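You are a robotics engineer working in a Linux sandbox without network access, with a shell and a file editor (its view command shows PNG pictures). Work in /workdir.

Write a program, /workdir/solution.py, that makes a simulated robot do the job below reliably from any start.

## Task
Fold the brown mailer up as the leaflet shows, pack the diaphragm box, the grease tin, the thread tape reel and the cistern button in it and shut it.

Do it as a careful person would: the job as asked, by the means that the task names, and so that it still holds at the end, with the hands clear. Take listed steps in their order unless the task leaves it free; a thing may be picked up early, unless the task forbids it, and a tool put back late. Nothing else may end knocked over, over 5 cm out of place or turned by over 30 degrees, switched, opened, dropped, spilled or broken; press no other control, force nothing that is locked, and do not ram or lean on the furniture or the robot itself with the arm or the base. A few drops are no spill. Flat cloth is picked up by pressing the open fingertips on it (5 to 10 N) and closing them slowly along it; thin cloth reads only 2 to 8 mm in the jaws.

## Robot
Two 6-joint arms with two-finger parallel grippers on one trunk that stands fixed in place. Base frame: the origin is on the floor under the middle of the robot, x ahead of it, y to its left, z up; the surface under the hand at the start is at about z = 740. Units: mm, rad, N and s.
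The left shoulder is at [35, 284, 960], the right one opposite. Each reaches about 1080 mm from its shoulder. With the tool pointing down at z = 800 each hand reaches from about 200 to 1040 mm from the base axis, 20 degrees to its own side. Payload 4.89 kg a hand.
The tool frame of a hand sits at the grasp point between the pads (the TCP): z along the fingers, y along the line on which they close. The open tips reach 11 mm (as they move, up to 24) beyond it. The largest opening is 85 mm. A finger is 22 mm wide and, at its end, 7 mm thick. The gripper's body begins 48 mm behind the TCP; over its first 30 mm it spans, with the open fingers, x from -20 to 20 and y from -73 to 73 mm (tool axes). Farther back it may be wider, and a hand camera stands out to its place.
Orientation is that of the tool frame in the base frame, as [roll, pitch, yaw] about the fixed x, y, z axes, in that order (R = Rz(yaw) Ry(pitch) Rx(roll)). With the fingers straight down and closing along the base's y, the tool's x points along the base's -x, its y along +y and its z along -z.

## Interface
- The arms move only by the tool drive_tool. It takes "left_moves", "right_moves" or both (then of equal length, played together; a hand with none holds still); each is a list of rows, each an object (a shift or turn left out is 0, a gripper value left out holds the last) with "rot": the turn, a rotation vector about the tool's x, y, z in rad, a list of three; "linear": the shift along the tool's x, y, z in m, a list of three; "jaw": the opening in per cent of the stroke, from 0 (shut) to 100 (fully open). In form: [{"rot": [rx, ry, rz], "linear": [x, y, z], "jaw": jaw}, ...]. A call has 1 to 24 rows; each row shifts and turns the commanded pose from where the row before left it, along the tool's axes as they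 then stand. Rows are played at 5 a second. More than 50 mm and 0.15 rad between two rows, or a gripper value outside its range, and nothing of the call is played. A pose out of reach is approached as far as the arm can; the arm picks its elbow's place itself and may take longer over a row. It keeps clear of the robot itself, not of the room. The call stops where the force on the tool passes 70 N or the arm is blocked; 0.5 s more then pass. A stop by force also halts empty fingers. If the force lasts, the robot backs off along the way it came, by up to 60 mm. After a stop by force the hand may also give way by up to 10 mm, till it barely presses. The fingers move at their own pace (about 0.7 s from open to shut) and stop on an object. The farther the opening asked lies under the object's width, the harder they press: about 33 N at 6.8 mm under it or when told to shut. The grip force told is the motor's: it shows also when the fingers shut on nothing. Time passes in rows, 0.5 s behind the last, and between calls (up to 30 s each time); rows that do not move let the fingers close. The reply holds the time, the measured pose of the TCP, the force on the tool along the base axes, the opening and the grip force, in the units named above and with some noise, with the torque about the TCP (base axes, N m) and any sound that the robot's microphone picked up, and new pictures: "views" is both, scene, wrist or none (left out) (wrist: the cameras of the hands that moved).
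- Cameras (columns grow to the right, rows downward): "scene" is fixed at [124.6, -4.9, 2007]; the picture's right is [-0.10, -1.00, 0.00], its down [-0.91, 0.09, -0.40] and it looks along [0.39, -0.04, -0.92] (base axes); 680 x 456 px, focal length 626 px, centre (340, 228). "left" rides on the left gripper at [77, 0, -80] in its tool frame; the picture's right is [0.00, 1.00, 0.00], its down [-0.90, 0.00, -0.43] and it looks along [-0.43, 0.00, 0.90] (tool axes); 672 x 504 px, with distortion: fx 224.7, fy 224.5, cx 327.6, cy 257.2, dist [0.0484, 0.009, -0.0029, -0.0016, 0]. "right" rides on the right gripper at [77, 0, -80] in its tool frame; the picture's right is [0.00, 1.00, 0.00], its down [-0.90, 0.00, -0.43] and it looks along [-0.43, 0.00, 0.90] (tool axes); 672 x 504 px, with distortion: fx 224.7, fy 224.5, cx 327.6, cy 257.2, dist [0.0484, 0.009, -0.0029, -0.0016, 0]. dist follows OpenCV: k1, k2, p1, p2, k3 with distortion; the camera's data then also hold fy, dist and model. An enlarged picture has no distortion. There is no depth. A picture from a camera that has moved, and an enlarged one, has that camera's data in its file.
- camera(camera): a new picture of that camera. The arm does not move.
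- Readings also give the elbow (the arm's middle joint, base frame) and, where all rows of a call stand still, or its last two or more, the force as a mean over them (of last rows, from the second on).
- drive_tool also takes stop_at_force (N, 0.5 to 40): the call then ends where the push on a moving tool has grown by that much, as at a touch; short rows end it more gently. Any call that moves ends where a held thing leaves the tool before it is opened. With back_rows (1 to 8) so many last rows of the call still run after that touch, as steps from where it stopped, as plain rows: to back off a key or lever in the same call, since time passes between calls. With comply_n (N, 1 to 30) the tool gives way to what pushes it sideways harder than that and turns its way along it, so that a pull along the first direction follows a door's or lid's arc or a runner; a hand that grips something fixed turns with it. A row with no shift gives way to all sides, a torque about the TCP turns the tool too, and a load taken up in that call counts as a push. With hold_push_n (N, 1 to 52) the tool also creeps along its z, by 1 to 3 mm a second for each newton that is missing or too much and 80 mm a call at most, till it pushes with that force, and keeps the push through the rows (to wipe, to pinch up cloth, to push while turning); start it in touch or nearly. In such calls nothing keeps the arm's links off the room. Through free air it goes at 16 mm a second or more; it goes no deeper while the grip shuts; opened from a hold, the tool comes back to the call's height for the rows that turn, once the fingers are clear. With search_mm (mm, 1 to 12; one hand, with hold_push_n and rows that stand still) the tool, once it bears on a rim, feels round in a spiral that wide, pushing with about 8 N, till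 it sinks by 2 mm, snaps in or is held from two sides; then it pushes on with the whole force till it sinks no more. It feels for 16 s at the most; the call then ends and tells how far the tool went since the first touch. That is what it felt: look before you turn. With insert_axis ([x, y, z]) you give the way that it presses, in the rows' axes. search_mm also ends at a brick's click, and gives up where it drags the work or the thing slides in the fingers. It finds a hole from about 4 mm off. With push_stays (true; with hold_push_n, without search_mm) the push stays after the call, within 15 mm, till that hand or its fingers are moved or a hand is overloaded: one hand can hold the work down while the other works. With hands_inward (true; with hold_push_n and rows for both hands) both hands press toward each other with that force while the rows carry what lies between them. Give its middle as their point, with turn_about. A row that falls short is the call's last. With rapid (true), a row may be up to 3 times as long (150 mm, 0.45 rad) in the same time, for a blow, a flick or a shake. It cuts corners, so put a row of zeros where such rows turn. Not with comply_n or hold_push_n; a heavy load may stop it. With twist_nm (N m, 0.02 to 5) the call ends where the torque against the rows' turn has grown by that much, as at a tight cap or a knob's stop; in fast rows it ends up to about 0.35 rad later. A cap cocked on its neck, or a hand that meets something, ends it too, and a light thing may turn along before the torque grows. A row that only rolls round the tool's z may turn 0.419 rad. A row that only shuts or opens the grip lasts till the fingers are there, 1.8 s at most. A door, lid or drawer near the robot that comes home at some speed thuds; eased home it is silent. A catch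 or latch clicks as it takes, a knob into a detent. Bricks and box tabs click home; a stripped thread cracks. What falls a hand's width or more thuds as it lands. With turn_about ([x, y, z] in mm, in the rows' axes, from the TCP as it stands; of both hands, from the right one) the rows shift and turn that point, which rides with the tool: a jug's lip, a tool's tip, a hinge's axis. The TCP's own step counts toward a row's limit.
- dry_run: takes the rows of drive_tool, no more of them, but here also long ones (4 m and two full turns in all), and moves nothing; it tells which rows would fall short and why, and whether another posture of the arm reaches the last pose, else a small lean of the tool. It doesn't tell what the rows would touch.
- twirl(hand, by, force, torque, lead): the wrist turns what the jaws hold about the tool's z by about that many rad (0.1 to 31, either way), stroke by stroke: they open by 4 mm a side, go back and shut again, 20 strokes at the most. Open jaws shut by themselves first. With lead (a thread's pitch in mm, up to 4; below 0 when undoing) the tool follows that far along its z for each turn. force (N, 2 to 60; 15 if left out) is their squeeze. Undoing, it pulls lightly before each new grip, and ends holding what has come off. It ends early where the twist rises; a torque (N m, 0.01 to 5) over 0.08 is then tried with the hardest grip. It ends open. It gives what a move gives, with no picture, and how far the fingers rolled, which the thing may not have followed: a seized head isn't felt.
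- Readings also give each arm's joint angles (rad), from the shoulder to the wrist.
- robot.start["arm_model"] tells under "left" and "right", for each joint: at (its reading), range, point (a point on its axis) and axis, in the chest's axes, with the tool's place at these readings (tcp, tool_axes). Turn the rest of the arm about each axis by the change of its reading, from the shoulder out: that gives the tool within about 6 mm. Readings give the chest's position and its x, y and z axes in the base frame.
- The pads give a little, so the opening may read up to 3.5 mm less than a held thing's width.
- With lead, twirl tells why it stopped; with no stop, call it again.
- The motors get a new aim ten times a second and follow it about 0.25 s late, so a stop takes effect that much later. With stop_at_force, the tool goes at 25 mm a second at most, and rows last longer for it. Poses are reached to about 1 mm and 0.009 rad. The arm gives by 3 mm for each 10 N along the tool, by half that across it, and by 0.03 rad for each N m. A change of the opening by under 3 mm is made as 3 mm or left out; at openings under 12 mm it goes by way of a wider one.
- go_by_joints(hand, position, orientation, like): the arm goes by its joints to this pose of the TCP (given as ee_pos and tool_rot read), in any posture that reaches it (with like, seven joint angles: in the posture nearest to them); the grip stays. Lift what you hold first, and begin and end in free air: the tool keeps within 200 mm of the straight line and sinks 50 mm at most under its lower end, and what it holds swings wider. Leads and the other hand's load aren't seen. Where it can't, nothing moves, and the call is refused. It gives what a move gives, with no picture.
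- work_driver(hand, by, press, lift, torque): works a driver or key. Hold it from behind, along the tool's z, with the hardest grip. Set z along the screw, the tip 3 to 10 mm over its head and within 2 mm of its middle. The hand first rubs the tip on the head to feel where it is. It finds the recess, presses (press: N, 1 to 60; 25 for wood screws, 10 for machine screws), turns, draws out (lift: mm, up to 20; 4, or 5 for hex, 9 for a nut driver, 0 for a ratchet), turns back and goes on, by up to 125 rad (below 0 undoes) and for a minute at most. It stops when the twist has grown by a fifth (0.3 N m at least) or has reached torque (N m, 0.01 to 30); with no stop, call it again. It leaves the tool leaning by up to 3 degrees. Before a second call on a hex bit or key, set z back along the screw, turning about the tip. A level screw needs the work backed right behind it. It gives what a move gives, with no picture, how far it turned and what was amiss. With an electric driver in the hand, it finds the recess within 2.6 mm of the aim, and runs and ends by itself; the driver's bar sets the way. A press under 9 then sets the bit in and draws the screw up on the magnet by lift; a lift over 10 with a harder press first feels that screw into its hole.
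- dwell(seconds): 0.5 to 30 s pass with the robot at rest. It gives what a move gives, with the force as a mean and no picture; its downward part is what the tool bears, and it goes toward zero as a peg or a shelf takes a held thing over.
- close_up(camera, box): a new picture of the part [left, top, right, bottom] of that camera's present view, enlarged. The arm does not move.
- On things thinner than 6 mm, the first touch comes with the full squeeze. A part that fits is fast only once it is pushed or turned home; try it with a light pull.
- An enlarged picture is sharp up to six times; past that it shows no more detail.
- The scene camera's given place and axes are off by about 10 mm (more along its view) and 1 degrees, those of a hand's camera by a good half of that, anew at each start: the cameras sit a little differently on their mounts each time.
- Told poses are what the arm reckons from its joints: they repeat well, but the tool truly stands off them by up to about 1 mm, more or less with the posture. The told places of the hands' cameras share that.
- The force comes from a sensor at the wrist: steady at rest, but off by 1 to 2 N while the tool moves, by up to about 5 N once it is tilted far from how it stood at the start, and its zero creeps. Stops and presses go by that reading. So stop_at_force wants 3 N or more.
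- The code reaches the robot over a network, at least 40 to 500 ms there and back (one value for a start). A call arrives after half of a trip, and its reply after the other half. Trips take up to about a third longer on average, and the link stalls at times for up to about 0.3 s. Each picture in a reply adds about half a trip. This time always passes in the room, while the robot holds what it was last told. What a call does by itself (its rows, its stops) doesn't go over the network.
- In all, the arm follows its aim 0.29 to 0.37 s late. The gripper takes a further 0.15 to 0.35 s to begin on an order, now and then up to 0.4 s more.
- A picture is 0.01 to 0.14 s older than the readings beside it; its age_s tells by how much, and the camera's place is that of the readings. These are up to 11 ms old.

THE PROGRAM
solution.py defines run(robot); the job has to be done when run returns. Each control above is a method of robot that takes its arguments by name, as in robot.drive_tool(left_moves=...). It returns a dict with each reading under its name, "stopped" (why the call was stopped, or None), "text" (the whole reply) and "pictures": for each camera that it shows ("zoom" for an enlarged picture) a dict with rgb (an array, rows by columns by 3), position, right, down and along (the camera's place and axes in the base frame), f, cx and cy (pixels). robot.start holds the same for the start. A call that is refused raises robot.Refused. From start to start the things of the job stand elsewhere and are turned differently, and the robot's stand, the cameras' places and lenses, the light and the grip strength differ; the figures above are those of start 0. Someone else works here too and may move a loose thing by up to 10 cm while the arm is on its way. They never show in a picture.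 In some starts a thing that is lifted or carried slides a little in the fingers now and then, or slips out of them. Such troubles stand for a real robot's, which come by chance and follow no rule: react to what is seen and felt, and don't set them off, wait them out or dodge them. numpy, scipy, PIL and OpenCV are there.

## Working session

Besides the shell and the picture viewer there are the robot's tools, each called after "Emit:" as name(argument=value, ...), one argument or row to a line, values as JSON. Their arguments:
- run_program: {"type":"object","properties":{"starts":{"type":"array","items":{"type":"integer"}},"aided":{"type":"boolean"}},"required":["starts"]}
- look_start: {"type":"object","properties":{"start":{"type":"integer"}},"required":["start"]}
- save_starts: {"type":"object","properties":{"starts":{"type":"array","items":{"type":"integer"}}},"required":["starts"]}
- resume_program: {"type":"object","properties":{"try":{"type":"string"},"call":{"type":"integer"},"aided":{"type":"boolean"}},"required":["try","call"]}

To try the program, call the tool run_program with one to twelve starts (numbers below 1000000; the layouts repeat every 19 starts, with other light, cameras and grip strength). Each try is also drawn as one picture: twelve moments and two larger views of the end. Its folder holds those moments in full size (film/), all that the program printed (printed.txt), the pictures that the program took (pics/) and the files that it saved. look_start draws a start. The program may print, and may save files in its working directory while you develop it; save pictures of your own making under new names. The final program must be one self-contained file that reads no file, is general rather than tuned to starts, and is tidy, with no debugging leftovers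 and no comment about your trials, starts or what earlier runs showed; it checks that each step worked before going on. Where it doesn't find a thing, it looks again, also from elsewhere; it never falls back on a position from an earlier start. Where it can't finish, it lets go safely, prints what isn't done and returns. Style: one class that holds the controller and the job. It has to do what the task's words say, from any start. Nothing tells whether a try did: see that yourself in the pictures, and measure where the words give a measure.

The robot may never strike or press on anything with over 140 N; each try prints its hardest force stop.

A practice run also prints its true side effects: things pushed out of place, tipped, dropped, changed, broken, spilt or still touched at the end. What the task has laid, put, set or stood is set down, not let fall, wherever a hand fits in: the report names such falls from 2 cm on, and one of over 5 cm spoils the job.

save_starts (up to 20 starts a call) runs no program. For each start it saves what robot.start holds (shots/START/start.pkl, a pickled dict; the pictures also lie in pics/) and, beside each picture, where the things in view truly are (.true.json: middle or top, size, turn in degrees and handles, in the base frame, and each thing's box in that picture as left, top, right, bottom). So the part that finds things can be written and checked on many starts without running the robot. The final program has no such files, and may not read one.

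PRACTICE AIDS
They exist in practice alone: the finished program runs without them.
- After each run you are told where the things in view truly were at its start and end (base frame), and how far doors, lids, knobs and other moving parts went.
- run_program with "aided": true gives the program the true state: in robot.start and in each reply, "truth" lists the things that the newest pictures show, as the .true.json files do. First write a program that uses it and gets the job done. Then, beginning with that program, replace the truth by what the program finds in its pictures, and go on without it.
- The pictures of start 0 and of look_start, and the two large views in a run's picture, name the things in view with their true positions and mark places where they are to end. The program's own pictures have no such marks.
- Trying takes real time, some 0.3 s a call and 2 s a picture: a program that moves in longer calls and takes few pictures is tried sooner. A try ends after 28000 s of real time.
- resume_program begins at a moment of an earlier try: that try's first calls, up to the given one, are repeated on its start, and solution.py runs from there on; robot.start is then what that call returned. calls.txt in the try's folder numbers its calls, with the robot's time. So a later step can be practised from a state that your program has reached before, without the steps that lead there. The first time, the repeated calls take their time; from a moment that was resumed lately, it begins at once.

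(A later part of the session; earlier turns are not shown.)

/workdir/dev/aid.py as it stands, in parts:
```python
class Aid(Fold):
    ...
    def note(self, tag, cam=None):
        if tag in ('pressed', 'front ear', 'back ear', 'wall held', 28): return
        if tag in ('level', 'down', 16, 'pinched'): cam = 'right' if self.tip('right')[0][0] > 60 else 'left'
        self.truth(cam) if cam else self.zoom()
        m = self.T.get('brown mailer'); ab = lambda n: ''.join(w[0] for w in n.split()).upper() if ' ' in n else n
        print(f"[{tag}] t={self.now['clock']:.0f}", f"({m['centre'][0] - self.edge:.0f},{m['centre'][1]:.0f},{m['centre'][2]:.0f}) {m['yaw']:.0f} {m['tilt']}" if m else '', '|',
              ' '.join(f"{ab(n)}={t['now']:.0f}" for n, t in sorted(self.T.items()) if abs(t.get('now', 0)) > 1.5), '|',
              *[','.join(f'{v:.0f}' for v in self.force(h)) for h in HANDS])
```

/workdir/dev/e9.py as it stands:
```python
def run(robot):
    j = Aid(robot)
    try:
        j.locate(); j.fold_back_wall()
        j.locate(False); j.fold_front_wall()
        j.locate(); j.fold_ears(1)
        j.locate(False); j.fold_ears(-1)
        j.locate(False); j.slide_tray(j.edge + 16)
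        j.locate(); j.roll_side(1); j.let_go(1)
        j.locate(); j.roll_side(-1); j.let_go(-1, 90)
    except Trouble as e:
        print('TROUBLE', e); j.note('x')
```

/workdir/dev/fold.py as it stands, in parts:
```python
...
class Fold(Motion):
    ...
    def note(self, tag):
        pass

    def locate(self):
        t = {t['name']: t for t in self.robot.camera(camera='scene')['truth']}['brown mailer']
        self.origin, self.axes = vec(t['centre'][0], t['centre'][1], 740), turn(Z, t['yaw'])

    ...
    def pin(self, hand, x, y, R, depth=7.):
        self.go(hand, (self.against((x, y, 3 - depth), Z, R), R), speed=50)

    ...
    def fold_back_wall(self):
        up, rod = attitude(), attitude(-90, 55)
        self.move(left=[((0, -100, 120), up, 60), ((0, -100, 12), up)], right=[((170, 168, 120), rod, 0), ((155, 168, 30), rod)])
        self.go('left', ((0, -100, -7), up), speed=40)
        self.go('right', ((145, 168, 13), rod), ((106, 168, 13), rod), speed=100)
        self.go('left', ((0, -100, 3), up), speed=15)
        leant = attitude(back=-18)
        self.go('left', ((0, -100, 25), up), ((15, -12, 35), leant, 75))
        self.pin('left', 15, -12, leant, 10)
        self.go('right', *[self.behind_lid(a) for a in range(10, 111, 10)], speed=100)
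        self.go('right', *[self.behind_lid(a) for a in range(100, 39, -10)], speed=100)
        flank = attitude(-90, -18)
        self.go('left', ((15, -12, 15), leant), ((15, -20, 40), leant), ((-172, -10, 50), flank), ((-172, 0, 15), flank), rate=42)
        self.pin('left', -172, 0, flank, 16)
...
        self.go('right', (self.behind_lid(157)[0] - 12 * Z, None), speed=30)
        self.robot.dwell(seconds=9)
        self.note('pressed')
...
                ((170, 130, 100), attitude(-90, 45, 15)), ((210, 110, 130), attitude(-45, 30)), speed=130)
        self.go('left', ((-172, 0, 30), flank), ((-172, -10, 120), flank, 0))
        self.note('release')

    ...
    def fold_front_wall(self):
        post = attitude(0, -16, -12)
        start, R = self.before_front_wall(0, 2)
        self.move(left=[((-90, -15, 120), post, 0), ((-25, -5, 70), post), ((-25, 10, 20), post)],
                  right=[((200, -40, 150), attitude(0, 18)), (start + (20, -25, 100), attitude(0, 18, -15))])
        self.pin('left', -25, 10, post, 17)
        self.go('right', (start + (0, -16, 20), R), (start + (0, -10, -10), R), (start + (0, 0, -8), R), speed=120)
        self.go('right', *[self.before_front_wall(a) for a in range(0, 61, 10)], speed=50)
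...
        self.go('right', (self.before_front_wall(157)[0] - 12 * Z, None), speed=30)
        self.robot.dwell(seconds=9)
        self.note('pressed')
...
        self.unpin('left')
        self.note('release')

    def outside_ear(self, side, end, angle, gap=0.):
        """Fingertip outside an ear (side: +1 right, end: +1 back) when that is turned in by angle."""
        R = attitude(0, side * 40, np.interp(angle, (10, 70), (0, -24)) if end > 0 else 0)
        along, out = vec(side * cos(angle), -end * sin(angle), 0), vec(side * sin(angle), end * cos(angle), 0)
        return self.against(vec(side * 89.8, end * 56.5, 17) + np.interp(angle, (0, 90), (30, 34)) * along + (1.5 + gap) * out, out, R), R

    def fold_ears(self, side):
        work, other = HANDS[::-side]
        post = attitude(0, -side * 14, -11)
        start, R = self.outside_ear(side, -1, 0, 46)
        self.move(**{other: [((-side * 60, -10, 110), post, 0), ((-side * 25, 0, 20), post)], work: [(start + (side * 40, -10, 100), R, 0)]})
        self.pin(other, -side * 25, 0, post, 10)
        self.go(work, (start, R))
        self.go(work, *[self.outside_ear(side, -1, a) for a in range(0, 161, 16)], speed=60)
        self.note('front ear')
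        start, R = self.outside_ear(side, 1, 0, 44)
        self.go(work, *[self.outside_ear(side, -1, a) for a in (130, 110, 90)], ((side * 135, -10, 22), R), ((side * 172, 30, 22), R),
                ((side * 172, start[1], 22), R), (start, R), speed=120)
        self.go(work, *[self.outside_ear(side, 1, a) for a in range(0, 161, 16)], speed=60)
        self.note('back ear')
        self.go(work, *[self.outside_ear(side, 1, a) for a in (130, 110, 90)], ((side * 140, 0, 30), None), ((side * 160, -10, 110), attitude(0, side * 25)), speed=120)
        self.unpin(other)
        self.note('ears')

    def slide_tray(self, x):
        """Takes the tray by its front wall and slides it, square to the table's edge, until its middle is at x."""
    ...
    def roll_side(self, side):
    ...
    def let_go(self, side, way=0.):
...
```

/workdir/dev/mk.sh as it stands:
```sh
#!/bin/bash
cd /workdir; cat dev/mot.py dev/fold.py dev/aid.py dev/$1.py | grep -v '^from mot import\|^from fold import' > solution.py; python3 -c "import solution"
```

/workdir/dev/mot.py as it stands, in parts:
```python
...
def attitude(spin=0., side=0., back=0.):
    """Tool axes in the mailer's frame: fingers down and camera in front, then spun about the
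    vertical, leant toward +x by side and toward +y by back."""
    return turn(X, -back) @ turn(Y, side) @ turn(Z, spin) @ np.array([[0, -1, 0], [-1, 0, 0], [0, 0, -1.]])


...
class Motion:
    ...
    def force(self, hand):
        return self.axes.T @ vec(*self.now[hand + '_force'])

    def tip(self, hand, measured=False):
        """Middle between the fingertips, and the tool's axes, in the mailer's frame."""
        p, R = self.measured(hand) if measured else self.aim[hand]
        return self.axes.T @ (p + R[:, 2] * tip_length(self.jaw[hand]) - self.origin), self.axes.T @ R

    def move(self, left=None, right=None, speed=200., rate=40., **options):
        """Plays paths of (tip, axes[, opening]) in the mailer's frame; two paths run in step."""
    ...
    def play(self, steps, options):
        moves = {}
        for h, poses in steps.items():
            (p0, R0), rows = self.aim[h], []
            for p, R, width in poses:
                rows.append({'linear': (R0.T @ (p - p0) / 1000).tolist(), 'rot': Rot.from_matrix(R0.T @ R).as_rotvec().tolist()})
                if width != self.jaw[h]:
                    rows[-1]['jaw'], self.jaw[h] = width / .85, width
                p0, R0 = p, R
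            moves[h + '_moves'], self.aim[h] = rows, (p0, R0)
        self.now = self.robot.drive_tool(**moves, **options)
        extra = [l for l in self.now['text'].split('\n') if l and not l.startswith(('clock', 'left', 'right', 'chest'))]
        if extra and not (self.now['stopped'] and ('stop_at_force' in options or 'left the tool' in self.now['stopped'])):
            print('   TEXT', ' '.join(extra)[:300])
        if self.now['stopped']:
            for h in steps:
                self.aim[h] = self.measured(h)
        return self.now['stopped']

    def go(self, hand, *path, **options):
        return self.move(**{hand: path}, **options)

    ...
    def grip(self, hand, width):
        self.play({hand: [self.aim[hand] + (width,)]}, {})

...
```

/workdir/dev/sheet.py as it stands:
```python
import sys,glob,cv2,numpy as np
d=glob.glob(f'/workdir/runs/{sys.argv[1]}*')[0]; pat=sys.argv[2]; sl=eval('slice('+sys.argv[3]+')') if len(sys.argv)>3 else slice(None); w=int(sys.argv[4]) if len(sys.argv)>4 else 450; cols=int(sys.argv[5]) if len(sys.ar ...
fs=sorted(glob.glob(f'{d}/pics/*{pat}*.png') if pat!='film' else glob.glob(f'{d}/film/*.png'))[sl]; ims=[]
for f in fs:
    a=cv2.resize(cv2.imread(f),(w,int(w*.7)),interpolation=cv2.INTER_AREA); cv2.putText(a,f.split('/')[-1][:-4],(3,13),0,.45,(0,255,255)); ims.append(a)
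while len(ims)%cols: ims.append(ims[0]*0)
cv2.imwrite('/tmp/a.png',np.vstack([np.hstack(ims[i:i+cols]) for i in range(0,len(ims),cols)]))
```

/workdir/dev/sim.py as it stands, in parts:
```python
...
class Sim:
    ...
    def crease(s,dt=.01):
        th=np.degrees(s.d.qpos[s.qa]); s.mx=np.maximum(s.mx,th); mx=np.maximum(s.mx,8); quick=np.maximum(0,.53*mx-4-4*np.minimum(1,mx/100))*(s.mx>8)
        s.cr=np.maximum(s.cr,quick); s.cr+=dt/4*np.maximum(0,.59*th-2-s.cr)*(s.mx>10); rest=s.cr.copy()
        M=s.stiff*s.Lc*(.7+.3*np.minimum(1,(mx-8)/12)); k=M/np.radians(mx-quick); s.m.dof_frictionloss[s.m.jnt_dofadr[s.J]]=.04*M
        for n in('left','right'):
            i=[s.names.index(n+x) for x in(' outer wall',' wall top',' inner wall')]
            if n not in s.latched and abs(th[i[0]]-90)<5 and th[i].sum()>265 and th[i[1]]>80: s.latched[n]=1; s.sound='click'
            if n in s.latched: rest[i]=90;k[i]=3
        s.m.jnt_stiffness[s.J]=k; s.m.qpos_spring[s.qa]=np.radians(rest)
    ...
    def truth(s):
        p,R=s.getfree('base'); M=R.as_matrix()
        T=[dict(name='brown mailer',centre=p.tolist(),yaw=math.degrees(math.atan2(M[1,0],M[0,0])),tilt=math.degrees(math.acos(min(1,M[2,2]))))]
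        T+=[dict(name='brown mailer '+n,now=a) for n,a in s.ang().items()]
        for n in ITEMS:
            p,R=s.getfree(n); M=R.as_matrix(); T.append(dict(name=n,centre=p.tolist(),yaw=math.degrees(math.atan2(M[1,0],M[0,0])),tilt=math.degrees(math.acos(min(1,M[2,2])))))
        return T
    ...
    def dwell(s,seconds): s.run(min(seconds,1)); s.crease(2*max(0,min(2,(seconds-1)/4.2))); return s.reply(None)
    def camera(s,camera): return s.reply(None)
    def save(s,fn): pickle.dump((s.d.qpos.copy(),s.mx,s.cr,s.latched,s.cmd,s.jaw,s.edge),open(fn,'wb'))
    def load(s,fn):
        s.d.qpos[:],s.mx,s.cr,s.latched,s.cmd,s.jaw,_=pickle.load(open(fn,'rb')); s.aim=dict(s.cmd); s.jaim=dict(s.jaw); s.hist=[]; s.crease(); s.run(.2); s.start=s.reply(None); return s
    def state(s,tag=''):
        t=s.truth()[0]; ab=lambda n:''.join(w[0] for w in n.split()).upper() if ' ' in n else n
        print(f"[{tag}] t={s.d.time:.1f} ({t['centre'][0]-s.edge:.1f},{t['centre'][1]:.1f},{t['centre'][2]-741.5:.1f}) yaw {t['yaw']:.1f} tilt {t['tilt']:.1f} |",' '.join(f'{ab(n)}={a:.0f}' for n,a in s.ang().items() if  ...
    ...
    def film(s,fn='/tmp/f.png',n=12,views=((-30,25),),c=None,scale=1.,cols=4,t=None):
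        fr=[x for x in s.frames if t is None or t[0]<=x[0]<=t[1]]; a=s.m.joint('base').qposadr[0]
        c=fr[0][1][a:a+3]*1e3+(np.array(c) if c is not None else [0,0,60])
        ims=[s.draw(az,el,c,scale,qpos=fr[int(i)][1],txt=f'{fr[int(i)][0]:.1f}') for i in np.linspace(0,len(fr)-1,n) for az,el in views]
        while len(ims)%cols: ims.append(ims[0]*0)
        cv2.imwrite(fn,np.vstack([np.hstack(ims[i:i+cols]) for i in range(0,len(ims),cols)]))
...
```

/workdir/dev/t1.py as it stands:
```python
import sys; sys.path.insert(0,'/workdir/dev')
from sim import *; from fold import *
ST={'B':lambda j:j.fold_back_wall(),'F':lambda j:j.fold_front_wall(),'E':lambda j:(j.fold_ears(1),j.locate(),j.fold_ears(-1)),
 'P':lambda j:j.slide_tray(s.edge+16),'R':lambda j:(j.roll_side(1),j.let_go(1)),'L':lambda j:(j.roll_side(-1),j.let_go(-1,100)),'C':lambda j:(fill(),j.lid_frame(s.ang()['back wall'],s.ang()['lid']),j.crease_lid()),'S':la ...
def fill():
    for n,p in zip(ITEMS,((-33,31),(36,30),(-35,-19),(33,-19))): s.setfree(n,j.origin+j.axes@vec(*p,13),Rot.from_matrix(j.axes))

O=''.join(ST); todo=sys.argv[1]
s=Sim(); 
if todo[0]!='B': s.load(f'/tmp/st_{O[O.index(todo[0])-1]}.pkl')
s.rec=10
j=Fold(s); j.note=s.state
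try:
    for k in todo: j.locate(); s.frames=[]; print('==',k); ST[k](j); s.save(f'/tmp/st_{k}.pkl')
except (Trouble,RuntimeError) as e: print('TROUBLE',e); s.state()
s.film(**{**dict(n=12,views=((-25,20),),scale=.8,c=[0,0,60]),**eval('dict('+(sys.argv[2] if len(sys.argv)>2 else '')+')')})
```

```bash
cd /workdir; python3 - <<'E'
s=open('dev/sim.py').read()
s=s.replace("rest=s.cr.copy()\n","rest=s.cr.copy()\n        s.mn=np.minimum(getattr(s,'mn',th*0),th); rv=np.maximum(0,-s.mn-8)*.58; rest-=rv*np.maximum(0,1-s.mx/60)\n")
s=s.replace("k=M/np.radians(mx-quick);","k=M/np.radians(np.maximum(mx-quick,-s.mn-rv));").replace("np.minimum(1,(mx-8)/12)","np.minimum(1,(np.maximum(mx,-s.mn)-8)/12)")
s=s.replace("(s.d.qpos.copy(),s.mx,s.cr,","(s.d.qpos.copy(),s.mx,s.mn,s.cr,").replace("s.d.qpos[:],s.mx,s.cr,","s.d.qpos[:],s.mx,s.mn,s.cr,")
open('dev/sim.py','w').write(s)
s=open('dev/fold.py').read()
s=s.replace("post = attitude(0, -16, -12)","post = attitude(0, -19, -11)").replace("((-25, -5, 70), post), ((-25, 10, 20), post)]","((-32, -2, 70), post), ((-32, 11, 20), post)]").replace("self.pin('left', -25, 10, post, 17)","self.pin('left', -32, 11, post, 17)")
s=s.replace("(157)[0] - 12 * Z","(155)[0] - 10 * Z")
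s=s.replace("end * 56.5, 17) + np.interp(angle, (0, 90), (30, 34)) * along","end * 56.5, np.interp(angle, (30, 90), (13, 17))) + np.interp(angle, (0, 60, 90), (38, 34, 34)) * along")
s=s.replace("((-side * 60, -10, 110), post, 0), ((-side * 25, 0, 20), post)]","((-side * 60, -10, 110), post, 0), ((-side * 25, 6, 20), post)]").replace("self.pin(other, -side * 25, 0, post, 10)","self.pin(other, -side * 25, 6, post, 10)").replace("post = attitude(0, -side * 14, -11)","post = attitude(0, -side * 14, -10)")
open('dev/fold.py','w').write(s)
E
timeout 550 python3 dev/t1.py BFE | cut -c1-260
```

```text
== B
[pressed] t=29.9 (47.5,2.1,-0.1) yaw -91.7 tilt 0.0 | BW=145 RBE=-11 RLW=12 LBE=-11 | F -0,0,20 8,-0,18 | L.pad>FW:1 R.pad>RLW:4 L.pad>base:7 R.fol2>RLW:2 R.pad>lid:6 L.box>TF:1 L.box>lid:1 L.pad>LIW:16 R.coup>RLW:5 R.pad>BW:20 CURL 9 GAP 21 leftbox/rightbcoup
      near L.box~lid:-0 L.box~TF:-0 R.fol~RLW:0 R.link~RLW:5 R.coup~RLW:-0
[release] t=36.9 (42.2,2.4,-0.0) yaw -93.3 tilt 0.0 | BW=86 RBE=-2 RLW=12 LBE=-2 | F -0,0,0 0,-0,0 | R.pad>BW:20 L.pad>LIW:11 R.coup>lid:1 CURL 9 
      near R.drv~lid:3 R.coup~lid:-0 R.drv~TF:4 R.coup~TF:0
== F
[pressed] t=51.1 (44.8,2.2,-0.2) yaw -92.5 tilt 0.0 | FW=154 BW=85 RFE=-24 RBE=-2 RLW=12 LFE=-24 LBE=-2 | F 1,0,36 -6,0,15 | L.pad>base:36 R.pad>FW:17  GAP 17 leftbcoup/rightacoup
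[release] t=54.9 (45.1,2.2,-0.0) yaw -92.3 tilt 0.0 | FW=92 BW=85 RFE=-10 RBE=-2 RLW=12 LFE=-10 LBE=-2 | F -0,-0,0 -0,-0,0 | L.pad>base:36 R.pad>FW:16  GAP 17 leftbcoup/rightacoup
== E
[front ear] t=63.3 (63.9,17.9,-0.1) yaw -78.5 tilt 0.0 | FW=97 BW=84 RBE=-2 RLW=12 LFE=-10 LBE=-2 | F 3,5,21 -1,-0,0 | L.pad>base:23 R.pad>RFE:15 R.pad>FW:11  
      near R.link~RFE:3
[back ear] t=70.3 (62.7,22.3,-0.1) yaw -79.7 tilt 0.0 | FW=95 BW=84 RFE=32 RBE=-2 RLW=12 LFE=-10 LBE=-2 | F -1,6,21 -3,-17,10 | L.pad>base:21 R.pad>FW:4 R.pad>RFE:2 R.link>RFE:19 R.fol>RFE:9  
      near R.link~RFE:-1 R.link~FW:5 R.fol~RFE:-0
[ears] t=74.1 (62.8,22.3,-0.0) yaw -79.7 tilt 0.0 | FW=85 BW=84 RFE=9 RBE=-2 RLW=12 LFE=-10 LBE=-2 | F -0,0,0 -0,0,0 | L.pad>base:21 R.link>RFE:19 R.fol>RFE:12 R.pad>RFE:1  
      near R.link~RFE:-1 R.fol~RFE:-1
[front ear] t=82.7 (84.8,4.4,-0.1) yaw -93.8 tilt 0.0 | FW=92 BW=84 RFE=8 RBE=-2 RLW=12 LBE=-2 | F -0,0,0 2,-5,21 | R.pad>base:23 L.pad>LFE:15 L.pad>FW:12  
      near L.link~LFE:2
[back ear] t=89.7 (84.5,1.4,0.1) yaw -93.3 tilt 0.1 | FW=98 BW=84 RFE=8 RBE=-2 RLW=12 LFE=23 LBE=-2 LWT=2 | F -4,14,10 0,-5,21 | R.pad>base:21 L.pad>FW:3 L.pad>LFE:2 L.fol>LFE:15 L.link>LFE:17  
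      near L.link~LFE:-1 L.fol~LFE:-1
[ears] t=93.5 (84.6,1.4,-0.0) yaw -93.3 tilt 0.0 | FW=85 BW=84 RFE=8 RBE=-2 RLW=12 LFE=3 LBE=-2 | F -0,0,0 -0,-0,0 | R.pad>base:21 L.link>LFE:17 L.fol>LFE:9 L.pad>LFE:1  
      near L.link~LFE:-1 L.fol~LFE:-0
```

```bash
cd /workdir; cat > dev/t3.py <<'E'
import sys; sys.path.insert(0,'/workdir/dev')
from sim import *; from fold import *
s=Sim(); s.load('/tmp/st_F.pkl'); s.rec=10
j=Fold(s); j.note=s.state; j.locate(); side=1; work,other='right','left'
post = attitude(0, -side * 14, -10)
start, R = j.outside_ear(side, -1, 0, 46)
j.move(**{other: [((-side * 60, -10, 110), post, 0), ((-side * 25, 6, 20), post)], work: [(start + (side * 40, -10, 100), R, 0)]})
j.pin(other, -side * 25, 6, post, 10)
j.go(work, (start, R)); s.frames=[]
for a in range(0,81,8):
    j.go(work, j.outside_ear(side, -1, a), speed=60); s.state(a)
s.film(n=6,views=((0,5),(0,89)),scale=2,c=[-50,-100,20])
E
timeout 300 python3 dev/t3.py | cut -c1-200
```

```text
[0] t=6.7 (45.1,2.2,-0.1) yaw -92.3 tilt 0.0 | FW=92 BW=85 RBE=-2 RLW=12 LFE=-10 LBE=-2 | F 0,0,21 -1,-0,-0 | L.pad>base:21 R.pad>RFE:1  
[8] t=7.5 (45.2,2.2,-0.1) yaw -92.3 tilt 0.0 | FW=94 BW=85 RFE=4 RBE=-2 RLW=12 LFE=-10 LBE=-2 | F 0,-0,21 -1,0,-0 | L.pad>base:21 R.pad>RFE:1  
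[16] t=8.3 (45.3,2.1,-0.1) yaw -92.2 tilt 0.0 | FW=97 BW=85 RFE=11 RBE=-2 RLW=12 LFE=-10 LBE=-2 | F 0,-0,21 -2,0,-0 | L.pad>base:21 R.pad>RFE:2  
[24] t=9.1 (45.8,2.2,-0.1) yaw -91.9 tilt 0.0 | FW=98 BW=85 RFE=15 RBE=-2 RLW=12 LFE=-10 LBE=-2 | F 1,-0,21 -3,-1,0 | L.pad>base:21 R.pad>RFE:4  
[32] t=9.9 (47.3,2.6,-0.1) yaw -91.0 tilt 0.0 | FW=97 BW=85 RFE=18 RBE=-2 RLW=12 LFE=-10 LBE=-2 | F 2,1,21 -4,-2,0 | L.pad>base:21 R.pad>RFE:5  
[40] t=10.7 (48.8,3.2,-0.1) yaw -90.1 tilt 0.0 | FW=96 BW=85 RFE=22 RBE=-2 RLW=12 LFE=-10 LBE=-2 | F 2,1,21 -4,-2,0 | L.pad>base:21 R.pad>RFE:6  
[48] t=11.5 (49.3,3.4,-0.1) yaw -89.7 tilt 0.0 | FW=94 BW=85 RFE=32 RBE=-2 RLW=12 LFE=-10 LBE=-2 | F 1,1,21 -2,-2,-0 | L.pad>base:21 R.pad>RFE:6  
[56] t=12.3 (49.4,3.5,-0.1) yaw -89.6 tilt 0.0 | FW=93 BW=85 RFE=44 RBE=-2 RLW=12 LFE=-10 LBE=-2 | F 1,0,21 -1,-1,-0 | L.pad>base:21 R.pad>RFE:3  
[64] t=13.1 (49.5,3.6,-0.1) yaw -89.6 tilt 0.0 | FW=92 BW=85 RFE=54 RBE=-2 RLW=12 LFE=-10 LBE=-2 | F 0,0,21 -1,-1,-0 | L.pad>base:21 R.pad>RFE:3  
[72] t=13.9 (49.5,3.6,-0.1) yaw -89.6 tilt 0.0 | FW=92 BW=85 RFE=64 RBE=-2 RLW=12 LFE=-10 LBE=-2 | F 0,-0,21 -1,-1,-0 | L.pad>base:21 R.pad>RFE:2  
[80] t=14.7 (49.6,3.7,-0.1) yaw -89.5 tilt 0.0 | FW=92 BW=85 RFE=75 RBE=-2 RLW=12 LFE=-10 LBE=-2 | F 0,0,21 -1,-1,-0 | L.pad>base:21 R.pad>RFE:1  
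```

View /tmp/f.png

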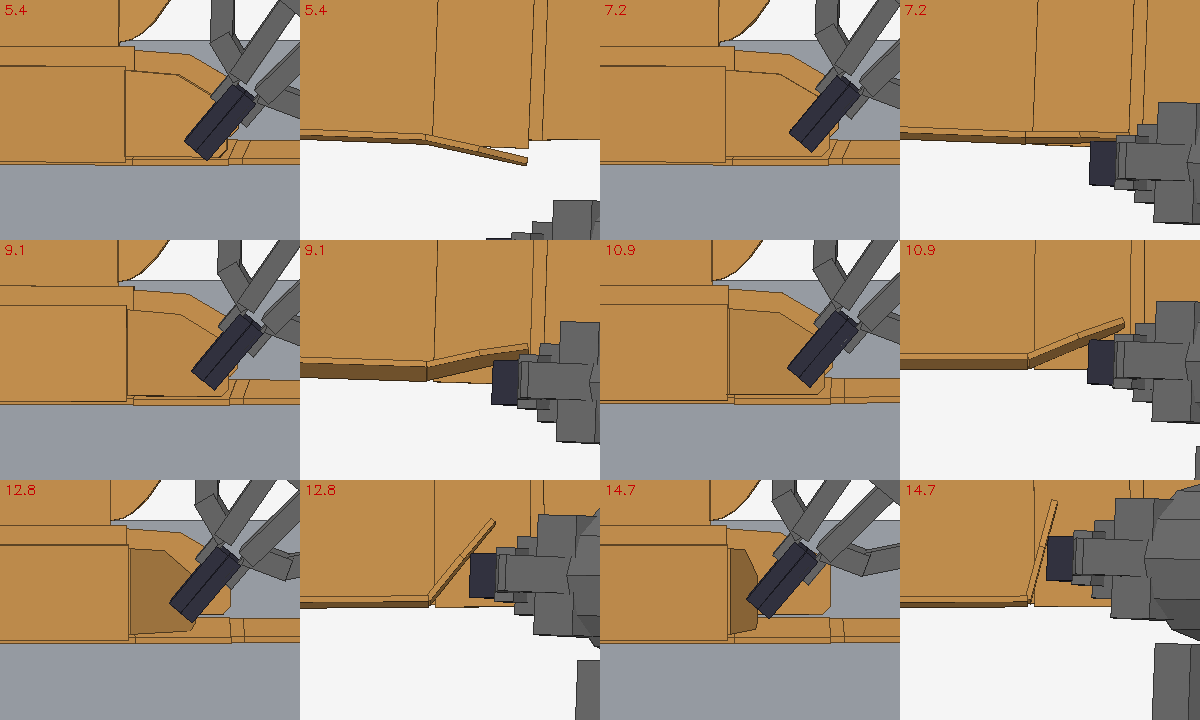

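```bash
cd /workdir; python3 - <<'E'
s=open('dev/fold.py').read()
s=s.replace("np.interp(angle, (30, 90), (13, 17))) + np.interp(angle, (0, 60, 90), (38, 34, 34)) * along","np.interp(angle, (35, 90), (10, 17))) + np.interp(angle, (0, 30, 60), (44, 40, 34)) * along")
s=s.replace("R = attitude(0, side * 40, np.interp(angle, (10, 70), (0, -24)) if end > 0 else 0)","R = attitude(0, side * 40, np.interp(angle, (35, 85), (0, -24))) if end > 0 else attitude(0, side * np.interp(angle, (35, 80), (25, 40)))")
open('dev/fold.py','w').write(s)
E
timeout 300 python3 dev/t3.py | cut -c1-200 | head -8; timeout 300 python3 dev/t1.py E | cut -c1-250
```

```text
[0] t=6.7 (45.1,2.2,-0.1) yaw -92.3 tilt 0.0 | FW=92 BW=85 RBE=-2 RLW=12 LFE=-10 LBE=-2 | F 0,0,21 -1,-0,-0 | L.pad>base:21 R.pad>RFE:1  
[8] t=7.5 (45.2,2.2,-0.1) yaw -92.3 tilt 0.0 | FW=92 BW=85 RFE=6 RBE=-2 RLW=12 LFE=-10 LBE=-2 | F 0,-0,21 -1,0,-0 | L.pad>base:21 R.pad>RFE:1  
[16] t=8.3 (45.3,2.2,-0.1) yaw -92.2 tilt 0.0 | FW=93 BW=85 RFE=13 RBE=-2 RLW=12 LFE=-10 LBE=-2 | F 0,-0,21 -1,-0,-0 | L.pad>base:21 R.pad>RFE:1  
[24] t=9.1 (45.4,2.2,-0.1) yaw -92.1 tilt 0.0 | FW=93 BW=85 RFE=21 RBE=-2 RLW=12 LFE=-10 LBE=-2 | F 0,0,21 -2,-0,-0 | L.pad>base:21 R.pad>RFE:2  
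[32] t=9.9 (45.5,2.2,-0.1) yaw -92.1 tilt 0.0 | FW=93 BW=85 RFE=29 RBE=-2 RLW=12 LFE=-10 LBE=-2 | F 0,0,21 -1,-0,-0 | L.pad>base:21 R.pad>RFE:2  
[40] t=10.7 (45.6,2.2,-0.1) yaw -92.0 tilt 0.0 | FW=92 BW=85 RFE=37 RBE=-2 RLW=12 LFE=-10 LBE=-2 | F 0,0,21 -1,-1,-0 | L.pad>base:21 R.pad>RFE:1  
[48] t=11.5 (45.7,2.3,-0.1) yaw -92.0 tilt 0.0 | FW=91 BW=85 RFE=45 RBE=-2 RLW=12 LFE=-10 LBE=-2 | F 0,-0,21 -1,-1,-0 | L.pad>base:21 R.pad>RFE:1  
[56] t=12.3 (45.7,2.3,-0.1) yaw -91.9 tilt 0.0 | FW=90 BW=85 RFE=54 RBE=-2 RLW=12 LFE=-10 LBE=-2 | F 0,0,21 -1,-1,-0 | L.pad>base:21 R.pad>RFE:1  
== E
[front ear] t=8.9 (45.2,2.4,-0.1) yaw -92.3 tilt 0.0 | FW=85 BW=85 RFE=156 RBE=-2 RLW=12 LFE=-10 LBE=-2 | F -0,0,21 1,-1,0 | L.pad>base:21 R.pad>RFE:2  
[back ear] t=15.9 (45.1,2.6,-0.1) yaw -92.4 tilt 0.0 | FW=86 BW=78 RFE=79 RBE=152 RLW=12 LFE=-10 LBE=-2 | F -0,-0,21 -1,-1,0 | L.pad>base:21 R.pad>RFE:1 R.pad>RBE:2  
      near R.link~RFE:5
[ears] t=19.7 (45.1,2.6,-0.0) yaw -92.3 tilt 0.0 | FW=86 BW=79 RFE=79 RBE=77 RLW=12 LFE=-10 LBE=-2 | F -0,0,0 -0,-0,-0 | L.pad>base:21 R.pad>RBE:1  
[front ear] t=28.3 (45.2,2.4,-0.1) yaw -92.4 tilt 0.0 | FW=85 BW=79 RFE=79 RBE=77 RLW=12 LFE=156 LBE=-2 | F 1,1,0 -0,-0,21 | R.pad>base:21 L.pad>LFE:2  
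[back ear] t=35.3 (45.0,2.2,-0.1) yaw -92.3 tilt 0.0 | FW=86 BW=78 RFE=79 RBE=77 RLW=12 LFE=79 LBE=152 | F -1,1,0 -0,-0,21 | R.pad>base:21 L.pad>LFE:1 L.pad>LBE:2  
      near L.link~LFE:5
[ears] t=39.1 (45.1,2.2,-0.0) yaw -92.3 tilt 0.0 | FW=86 BW=79 RFE=79 RBE=77 RLW=12 LFE=79 LBE=77 | F -0,-0,0 -0,0,0 | R.pad>base:21 L.pad>LBE:1  
```

```bash
cd /workdir; python3 - <<'E'
s=open('dev/mot.py').read()
s=s.replace("if l and not l.startswith(('clock', 'left', 'right', 'chest'))]","if l and (not l.startswith(('clock', 'left', 'right', 'chest', 'stops so far')) or 'click' in l or 'sound' in l)]")
open('dev/mot.py','w').write(s)
s=open('dev/aid.py').read()
s=s.replace("        if tag in ('pressed', 'front ear', 'back ear', 'wall held', 28): return\n","        if tag in ('front ear', 'back ear', 'wall held', 28): return\n        if tag == 'pressed': cam = 'right'\n")
open('dev/aid.py','w').write(s)
open('dev/e9.py','w').write('''def run(robot):
    j = Aid(robot)
    try:
        j.locate(); j.fold_back_wall()
        j.locate(); j.fold_front_wall()
        j.locate(); j.fold_ears(1)
        j.locate(False); j.fold_ears(-1)
        j.locate(False); j.slide_tray(j.edge + 16)
        j.locate(); j.roll_side(1)
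        j.note('x', 'left')
        if j.T['right wall top']['now'] < 82: return
        j.let_go(1)
        j.locate(); j.roll_side(-1)
    except Trouble as e:
        print('TROUBLE', e); j.note('x')
''')
E
dev/mk.sh e9; sed -n '/def fold_back_wall/,/def outside_ear/p' dev/fold.py
```

```text
    def fold_back_wall(self):
        up, rod = attitude(), attitude(-90, 55)
        self.move(left=[((0, -100, 120), up, 60), ((0, -100, 12), up)], right=[((170, 168, 120), rod, 0), ((155, 168, 30), rod)])
        self.go('left', ((0, -100, -7), up), speed=40)
        self.go('right', ((145, 168, 13), rod), ((106, 168, 13), rod), speed=100)
        self.go('left', ((0, -100, 3), up), speed=15)
        leant = attitude(back=-18)
        self.go('left', ((0, -100, 25), up), ((15, -12, 35), leant, 75))
        self.pin('left', 15, -12, leant, 10)
        self.go('right', *[self.behind_lid(a) for a in range(10, 111, 10)], speed=100)
        self.go('right', *[self.behind_lid(a) for a in range(100, 39, -10)], speed=100)
        flank = attitude(-90, -18)
        self.go('left', ((15, -12, 15), leant), ((15, -20, 40), leant), ((-172, -10, 50), flank), ((-172, 0, 15), flank), rate=42)
        self.pin('left', -172, 0, flank, 16)
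        self.go('right', *[self.behind_lid(a) for a in range(50, 151, 10)], speed=100)
        self.go('right', (self.behind_lid(155)[0] - 10 * Z, None), speed=30)
        self.robot.dwell(seconds=9)
        self.note('pressed')
        self.go('right', *[self.behind_lid(a, 20, 37 if a > 105 else 60) for a in range(150, 89, -10)], self.behind_lid(80, 70, 90), self.behind_lid(65, 110, 100),
                ((170, 130, 100), attitude(-90, 45, 15)), ((210, 110, 130), attitude(-45, 30)), speed=130)
        self.go('left', ((-172, 0, 30), flank), ((-172, -10, 120), flank, 0))
        self.note('release')

    def before_front_wall(self, angle, gap=0., x=40.):
        """Fingertip under or before the front wall when that stands at angle."""
        lean = np.interp(angle, (60, 110), (30, 0))
        R = attitude(0, 18, -lean)
        along, out = vec(0, -cos(angle), sin(angle)), vec(0, -sin(angle), -cos(angle))
        hinge = vec(x, -56.5, 1.5)
        if angle < 90 - lean:
            face, down = vec(0, cos(lean), sin(lean)), vec(0, sin(lean), -cos(lean))
            return hinge + 48 * along + 1.5 * out + 14 * down - (11 + gap) * face, R
        return self.against(hinge + np.interp(angle, (100, 160), (34, 38)) * along + (1.5 + gap) * out, out, R), R

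    def fold_front_wall(self):
        post = attitude(0, -19, -11)
        start, R = self.before_front_wall(0, 2)
        self.move(left=[((-90, -15, 120), post, 0), ((-32, -2, 70), post), ((-32, 11, 20), post)],
                  right=[((200, -40, 150), attitude(0, 18)), (start + (20, -25, 100), attitude(0, 18, -15))])
        self.pin('left', -32, 11, post, 17)
        self.go('right', (start + (0, -16, 20), R), (start + (0, -10, -10), R), (start + (0, 0, -8), R), speed=120)
        self.go('right', *[self.before_front_wall(a) for a in range(0, 61, 10)], speed=50)
        self.go('right', *[self.before_front_wall(a) for a in range(70, 151, 10)], speed=60)
        self.go('right', (self.before_front_wall(155)[0] - 10 * Z, None), speed=30)
        self.robot.dwell(seconds=9)
        self.note('pressed')
        self.go('right', *[self.before_front_wall(a) for a in range(150, 69, -10)], self.before_front_wall(70, 15), speed=80)
        self.unpin('left')
        self.note('release')

    def outside_ear(self, side, end, angle, gap=0.):
```

Emit:
resume_program(
  try="017_start18",
  call=6,
  aided=true,
)

```text
start 18: the program ran to its end; ended at 166 s after 75 calls; force stops 0; side effects: kit box right side is still touched; kit box right inner is still touched; picture: runs/026_start18/film.png
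truly, at the start (base frame, mm): brown mailer middle [656.0, 37.0, 741.0], turned -76.0 degrees; diaphragm box middle [865.0, 408.0, 749.0], turned -35.0 degrees; brown mailer inside top [660.0, 38.0, 743.0], turned -76.0 degrees; grease tin middle [636.0, 511.0, 749.0], turned -24.0 degrees; thread tape reel middle [636.0, -249.0, 748.0], turned 114.0 degrees; cistern button middle [795.0, -183.0, 749.0], turned -34.0 degrees; brown mailer right inner wall middle [696.0, -130.0, 741.0], turned to 0.0 degrees (shut 90.0, open 0.0); brown mailer right wall top middle [690.0, -104.0, 741.0], turned to 0.0 degrees (shut 90.0, open 0.0); brown mailer right outer wall middle [684.0, -77.0, 741.0], turned to -0.0 degrees (shut 90.0, open 0.0); brown mailer right front ear middle [606.0, -93.0, 741.0], turned to -0.0 degrees (shut 90.0, open 0.0); brown mailer right back ear middle [760.0, -56.0, 741.0], turned to 0.0 degrees (shut 90.0, open 0.0); brown mailer left inner wall middle [615.0, 204.0, 741.0], turned to 0.0 degrees (shut 90.0, open 0.0); brown mailer front wall middle [578.0, 18.0, 741.0], turned to 0.0 degrees (shut 90.0, open 0.0); brown mailer left wall top middle [621.0, 177.0, 741.0], turned to 0.0 degrees (shut 90.0, open 0.0); brown mailer right lid wing middle [836.0, -21.0, 741.0], turned to 0.0 degrees (shut 90.0, open 0.0); brown mailer back wall middle [734.0, 56.0, 741.0], turned to -0.0 degrees (shut 90.0, open 0.0)
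truly, at the end (base frame, mm): brown mailer middle [536.0, 42.0, 742.0], turned -90.0 degrees; diaphragm box middle [865.0, 408.0, 749.0], turned -35.0 degrees; brown mailer inside top [540.0, 42.0, 743.0], turned -90.0 degrees; grease tin middle [636.0, 511.0, 749.0], turned -24.0 degrees; thread tape reel middle [636.0, -249.0, 748.0], turned 114.0 degrees; cistern button middle [795.0, -183.0, 749.0], turned -34.0 degrees; brown mailer right inner wall middle [536.0, -45.0, 768.0], turned to 109.8 degrees (shut 90.0, open 0.0); brown mailer right outer wall middle [536.0, -52.0, 766.0], turned to 90.0 degrees (shut 90.0, open 0.0); brown mailer right wall top middle [536.0, -48.0, 791.0], turned to 70.3 degrees (shut 90.0, open 0.0); brown mailer right front ear middle [502.0, -48.0, 766.0], turned to 89.6 degrees (shut 90.0, open 0.0); brown mailer right back ear middle [570.0, -48.0, 766.0], turned to 89.6 degrees (shut 90.0, open 0.0); brown mailer right lid wing middle [596.0, -57.0, 846.0], turned to 14.3 degrees (shut 90.0, open 0.0); brown mailer front wall middle [478.0, 42.0, 765.0], turned to 86.5 degrees (shut 90.0, open 0.0); brown mailer left lid wing middle [600.0, 141.0, 846.0], turned to 0.0 degrees (shut 90.0, open 0.0); brown mailer back wall middle [594.0, 42.0, 766.0], turned to 85.1 degrees (shut 90.0, open 0.0); brown mailer lid middle [600.0, 42.0, 844.0], turned to 0.5 degrees (shut 90.0, open 0.0)
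truly, parts that move: brown mailer right inner wall turns from 90 (shut) to 0 (open) degrees: 0 at the start, 0 to 109.9 on the way, 109.8 at the end; brown mailer right wall top turns from 90 (shut) to 0 (open) degrees: 0 at the start, 0 to 94 on the way, 70.3 at the end; brown mailer right outer wall turns from 90 (shut) to 0 (open) degrees: -0 at the start, -0 to 90.6 on the way, 90 at the end; brown mailer right front ear turns from 90 (shut) to 0 (open) degrees: -0 at the start, -64.2 to 160.2 on the way, 89.6 at the end; brown mailer right back ear turns from 90 (shut) to 0 (open) degrees: 0 at the start, -62.2 to 154.2 on the way, 89.6 at the end; brown mailer left inner wall turns from 90 (shut) to 0 (open) degrees: 0 at the start, 0 to 0.6 on the way, 0.5 at the end; brown mailer front wall turns from 90 (shut) to 0 (open) degrees: 0 at the start, -3 to 156.2 on the way, 86.5 at the end; brown mailer left wall top turns from 90 (shut) to 0 (open) degrees: 0 at the start, -0.5 to 0 on the way, -0.5 at the end
[pressed] t=42 (55,43,741) -90 0 | BW=158 LBE=-62 RBE=-62 RLW=14 | 2,-4,34 2,2,27
[release] t=60 (55,43,742) -90 0 | LBE=-29 RBE=-29 RLW=14 | 0,-0,0 1,-1,-0
[pressed] t=75 (58,43,741) -89 0 | BW=92 FW=156 LBE=-29 LFE=-64 RFE=-64 | -1,1,31 3,-10,20
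[release] t=89 (57,43,741) -89 0 | BW=92 FW=93 LBE=-29 LFE=-35 RFE=-35 | -0,-0,0 0,-1,1
[ears] t=109 (57,43,741) -89 0 | BW=85 FW=86 LFE=-35 RFE=81 RLW=14 | 0,-0,-0 0,-1,0
[ears] t=130 (58,43,741) -89 0 | BW=84 FW=85 RBE=78 RFE=81 RLW=14 | 1,-0,1 1,-0,-0
[upright] t=153 (15,43,741) -90 0 | BW=82 FW=87 LBE=78 LFE=80 RBE=88 RFE=89 RIW=4 ROW=84 RWT=5 | 6,-5,32 2,-1,2
[level] t=155 (15,43,741) -90 0 | BW=83 FW=87 LBE=78 LFE=80 RBE=90 RFE=90 RIW=13 ROW=91 RWT=71 | 5,-4,31 3,-2,4
[down] t=157 (15,43,741) -90 0 | BW=84 FW=87 LBE=78 LFE=80 RBE=90 RFE=90 RIW=56 ROW=90 RWT=90 | 5,-5,32 -1,1,2
[pinched] t=163 (15,43,741) -90 0 | BW=85 FW=86 LBE=78 LFE=80 RBE=90 RFE=90 RIW=110 ROW=90 RWT=70 | 6,-3,31 -6,-1,5
[x] t=166 (16,42,742) -90 0 | BW=85 FW=86 RBE=90 RFE=90 RIW=110 RLW=14 ROW=90 RWT=70 | 0,-1,1 -0,1,5
```

```bash
cd /workdir; tail -14 runs/026_start18/calls.txt; ls runs/026_start18/pics | tail -12; python3 dev/sheet.py 026 '_left' "-1,None" 672 1; cp /tmp/a.png /tmp/b.png; python3 dev/sheet.py 026 '_right' "-3,None" 600 3
```

```text
68 152.8 s drive_tool
69 152.8 s close_up
70 155.0 s drive_tool
71 155.1 s camera
72 157.1 s drive_tool
73 157.2 s camera
74 158.8 s drive_tool
75 160.3 s drive_tool
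76 161.3 s drive_tool
77 162.6 s drive_tool
78 162.7 s camera
79 164.1 s drive_tool
80 166.3 s drive_tool
81 166.3 s camera
084_scene.json
084_scene.png
090_zoom.json
090_zoom.png
092_right.json
092_right.png
094_right.json
094_right.png
100_right.json
100_right.png
103_left.json
103_left.png
```

View /tmp/a.png

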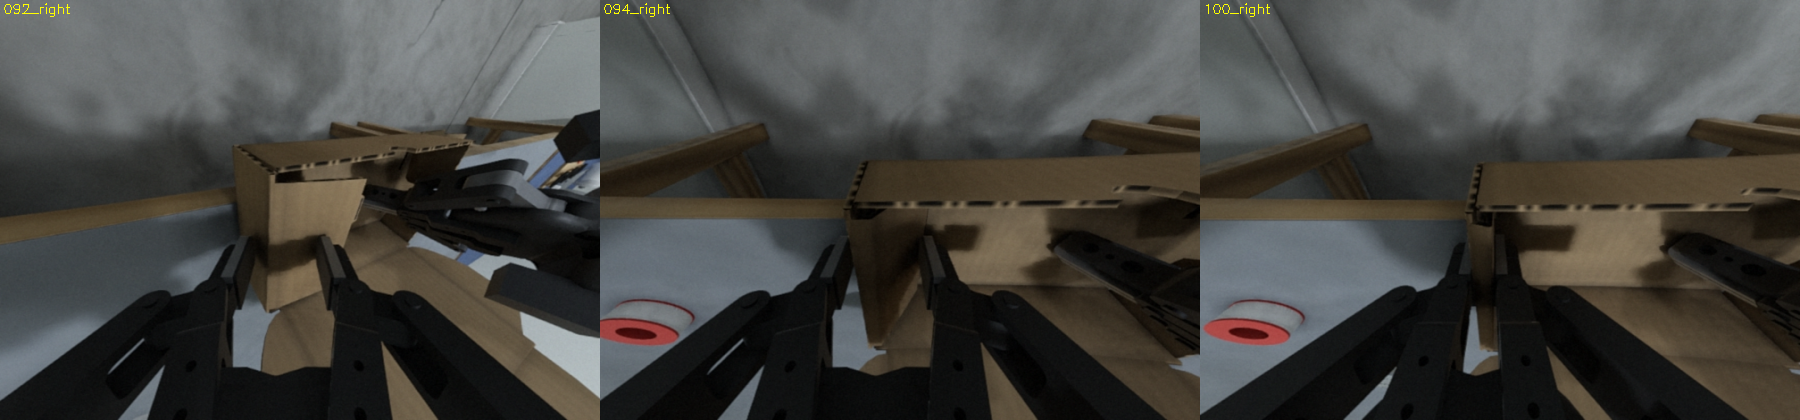

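```bash
cd /workdir; cat > dev/e11.py <<'E'
def run(robot):
    j = Aid(robot)
    j.locate(); side=1; work='right'; j.jaw['right']=40.
    def show(tag):
        j.truth('right'); a=lambda n: j.T.get(n,{}).get('now')
        print(tag, 'OW/WT/IW', a('right outer wall'), a('right wall top'), a('right inner wall'), 'FW/BW', a('front wall'), a('back wall'), np.round(j.tip(work, True)[0], 1), j.now['right_grip_width'], j.now['right_grasp_force'], np.round(j.force(work),1))
    show('start')
    R = attitude(0, -8, -10)
    for inner in (66, 72, 76, 79, 81, 83, 84.5, 86):
        w = max(13, min(40, 96 + 40 * .14 - inner))
        j.go(work, ((inner + w / 2, 0, 13), R, w), speed=30); show(inner)
    j.grip(work, 0); show('shut')
E
dev/mk.sh e11
```

```text
(no output)
```

Emit:
resume_program(
  try="026_start18",
  call=73,
  aided=true,
)

```text
start 18: the program ran to its end; ended at 173 s after 20 calls; force stops 0; side effects: kit box is still touched; kit box right side is still touched; kit box right inner is still touched; picture: runs/027_start18/film.png
truly, at the start (base frame, mm): brown mailer middle [656.0, 37.0, 741.0], turned -76.0 degrees; diaphragm box middle [865.0, 408.0, 749.0], turned -35.0 degrees; brown mailer inside top [660.0, 38.0, 743.0], turned -76.0 degrees; grease tin middle [636.0, 511.0, 749.0], turned -24.0 degrees; thread tape reel middle [636.0, -249.0, 748.0], turned 114.0 degrees; cistern button middle [795.0, -183.0, 749.0], turned -34.0 degrees; brown mailer right inner wall middle [696.0, -130.0, 741.0], turned to 0.0 degrees (shut 90.0, open 0.0); brown mailer right wall top middle [690.0, -104.0, 741.0], turned to 0.0 degrees (shut 90.0, open 0.0); brown mailer right outer wall middle [684.0, -77.0, 741.0],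 turned to -0.0 degrees (shut 90.0, open 0.0); brown mailer right front ear middle [606.0, -93.0, 741.0], turned to -0.0 degrees (shut 90.0, open 0.0); brown mailer right back ear middle [760.0, -56.0, 741.0], turned to 0.0 degrees (shut 90.0, open 0.0); brown mailer left inner wall middle [615.0, 204.0, 741.0], turned to 0.0 degrees (shut 90.0, open 0.0); brown mailer front wall middle [578.0, 18.0, 741.0], turned to 0.0 degrees (shut 90.0, open 0.0); brown mailer left wall top middle [621.0, 177.0, 741.0], turned to 0.0 degrees (shut 90.0, open 0.0); brown mailer right lid wing middle [836.0, -21.0, 741.0], turned to 0.0 degrees (shut 90.0, open 0.0); brown mailer back wall middle [734.0, 56.0, 741.0], turned to -0.0 degrees (shut 90.0, open 0.0)
truly, at the end (base frame, mm): brown mailer middle [536.0, 43.0, 742.0], turned -90.0 degrees; diaphragm box middle [865.0, 408.0, 749.0], turned -35.0 degrees; brown mailer inside top [540.0, 43.0, 743.0], turned -90.0 degrees; grease tin middle [636.0, 511.0, 749.0], turned -24.0 degrees; thread tape reel middle [636.0, -249.0, 748.0], turned 114.0 degrees; cistern button middle [795.0, -183.0, 749.0], turned -34.0 degrees; brown mailer right inner wall middle [536.0, -43.0, 769.0], turned to 112.3 degrees (shut 90.0, open 0.0); brown mailer right outer wall middle [536.0, -50.0, 767.0], turned to 90.5 degrees (shut 90.0, open 0.0); brown mailer right wall top middle [536.0, -46.0, 792.0], turned to 67.7 degrees (shut 90.0, open 0.0); brown mailer right front ear middle [502.0, -47.0, 767.0], turned to 90.0 degrees (shut 90.0, open 0.0); brown mailer right back ear middle [570.0, -47.0, 767.0], turned to 90.0 degrees (shut 90.0, open 0.0); brown mailer left front ear middle [502.0, 137.0, 766.0], turned to 80.2 degrees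 (shut 90.0, open 0.0); brown mailer left back ear middle [570.0, 138.0, 766.0], turned to 78.2 degrees (shut 90.0, open 0.0); brown mailer front wall middle [478.0, 43.0, 766.0], turned to 86.5 degrees (shut 90.0, open 0.0); brown mailer back wall middle [594.0, 43.0, 766.0], turned to 85.2 degrees (shut 90.0, open 0.0); brown mailer left outer wall middle [536.0, 161.0, 742.0], turned to 0.4 degrees (shut 90.0, open 0.0)
truly, parts that move: brown mailer right inner wall turns from 90 (shut) to 0 (open) degrees: 0 at the start, 0 to 112.3 on the way, 112.3 at the end; brown mailer right wall top turns from 90 (shut) to 0 (open) degrees: 0 at the start, 0 to 94.5 on the way, 67.7 at the end; brown mailer right outer wall turns from 90 (shut) to 0 (open) degrees: -0 at the start, -0 to 90.6 on the way, 90.5 at the end; brown mailer right front ear turns from 90 (shut) to 0 (open) degrees: -0 at the start, -64.2 to 160.2 on the way, 90 at the end; brown mailer right back ear turns from 90 (shut) to 0 (open) degrees: 0 at the start, -62.2 to 154.2 on the way, 90 at the end; brown mailer left inner wall turns from 90 (shut) to 0 (open) degrees: 0 at the start, 0 to 0.6 on the way, 0.5 at the end; brown mailer front wall turns from 90 (shut) to 0 (open) degrees: 0 at the start, -3 to 156.2 on the way, 86.5 at the end; brown mailer left wall top turns from 90 (shut) to 0 (open) degrees: 0 at the start, -0.5 to 0 on the way, -0.5 at the end
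start OW/WT/IW 90.2 90.5 56.4 FW/BW 86.6 84.4 [81.9 -3.3 15.5] 40.0 0.3 [-0.7  0.5  2.4]
66 OW/WT/IW 89.4 93.4 61.2 FW/BW 86.5 85.0 [83.9 -0.3 13. ] 36.3 0.8 [-1.2 -0.8  1.7]
72 OW/WT/IW 88.7 94.5 65.4 FW/BW 86.5 85.2 [85.8  0.2 12.7] 29.9 3.6 [-6.5  1.3 -0.6]
76 OW/WT/IW 88.5 86.6 77.0 FW/BW 86.5 85.2 [86.5  0.1 13. ] 26.8 4.5 [-6.9  0.5  0.5]
79 OW/WT/IW 88.7 78.3 89.8 FW/BW 86.5 85.2 [88.3  0.2 13.6] 23.1 4.7 [-7.4  0.   1.8]
81 OW/WT/IW 88.9 75.0 95.4 FW/BW 86.5 85.2 [89.   0.3 13.7] 21.1 4.5 [-7.3  0.6  0.8]
83 OW/WT/IW 89.1 72.2 100.5 FW/BW 86.5 85.2 [89.9  0.6 13.9] 19.1 3.8 [-7.2  0.   0.8]
84.5 OW/WT/IW 89.4 70.3 104.5 FW/BW 86.5 85.2 [90.7  0.6 14. ] 17.6 3.8 [-7.3 -0.6  2.6]
86 OW/WT/IW 89.7 69.8 108.1 FW/BW 86.5 85.2 [91.4  0.7 14. ] 15.6 2.9 [-6.5 -0.8  2.7]
shut OW/WT/IW 90.5 67.7 112.2 FW/BW 86.5 85.2 [90.5  0.9 14.8] 12.1 31.4 [-0.  -0.8  2.4]
```

```bash
cd /workdir; python3 - <<'E'
s=open('dev/e11.py').read()
s=s.replace("(66, 72, 76, 79, 81, 83, 84.5, 86)","(70, 80, 86, 87, 88, 89, 90, 91, 92.5)").replace("w = max(13, min(40, 96 + 40 * .14 - inner))","w = max(15, min(40, 96 + 40 * .14 - inner))").replace("    j.grip(work, 0); show('shut')\n","    robot.dwell(seconds=3); show('later')\n")
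open('dev/e11.py','w').write(s)
E
dev/mk.sh e11
```

```text
(no output)
```

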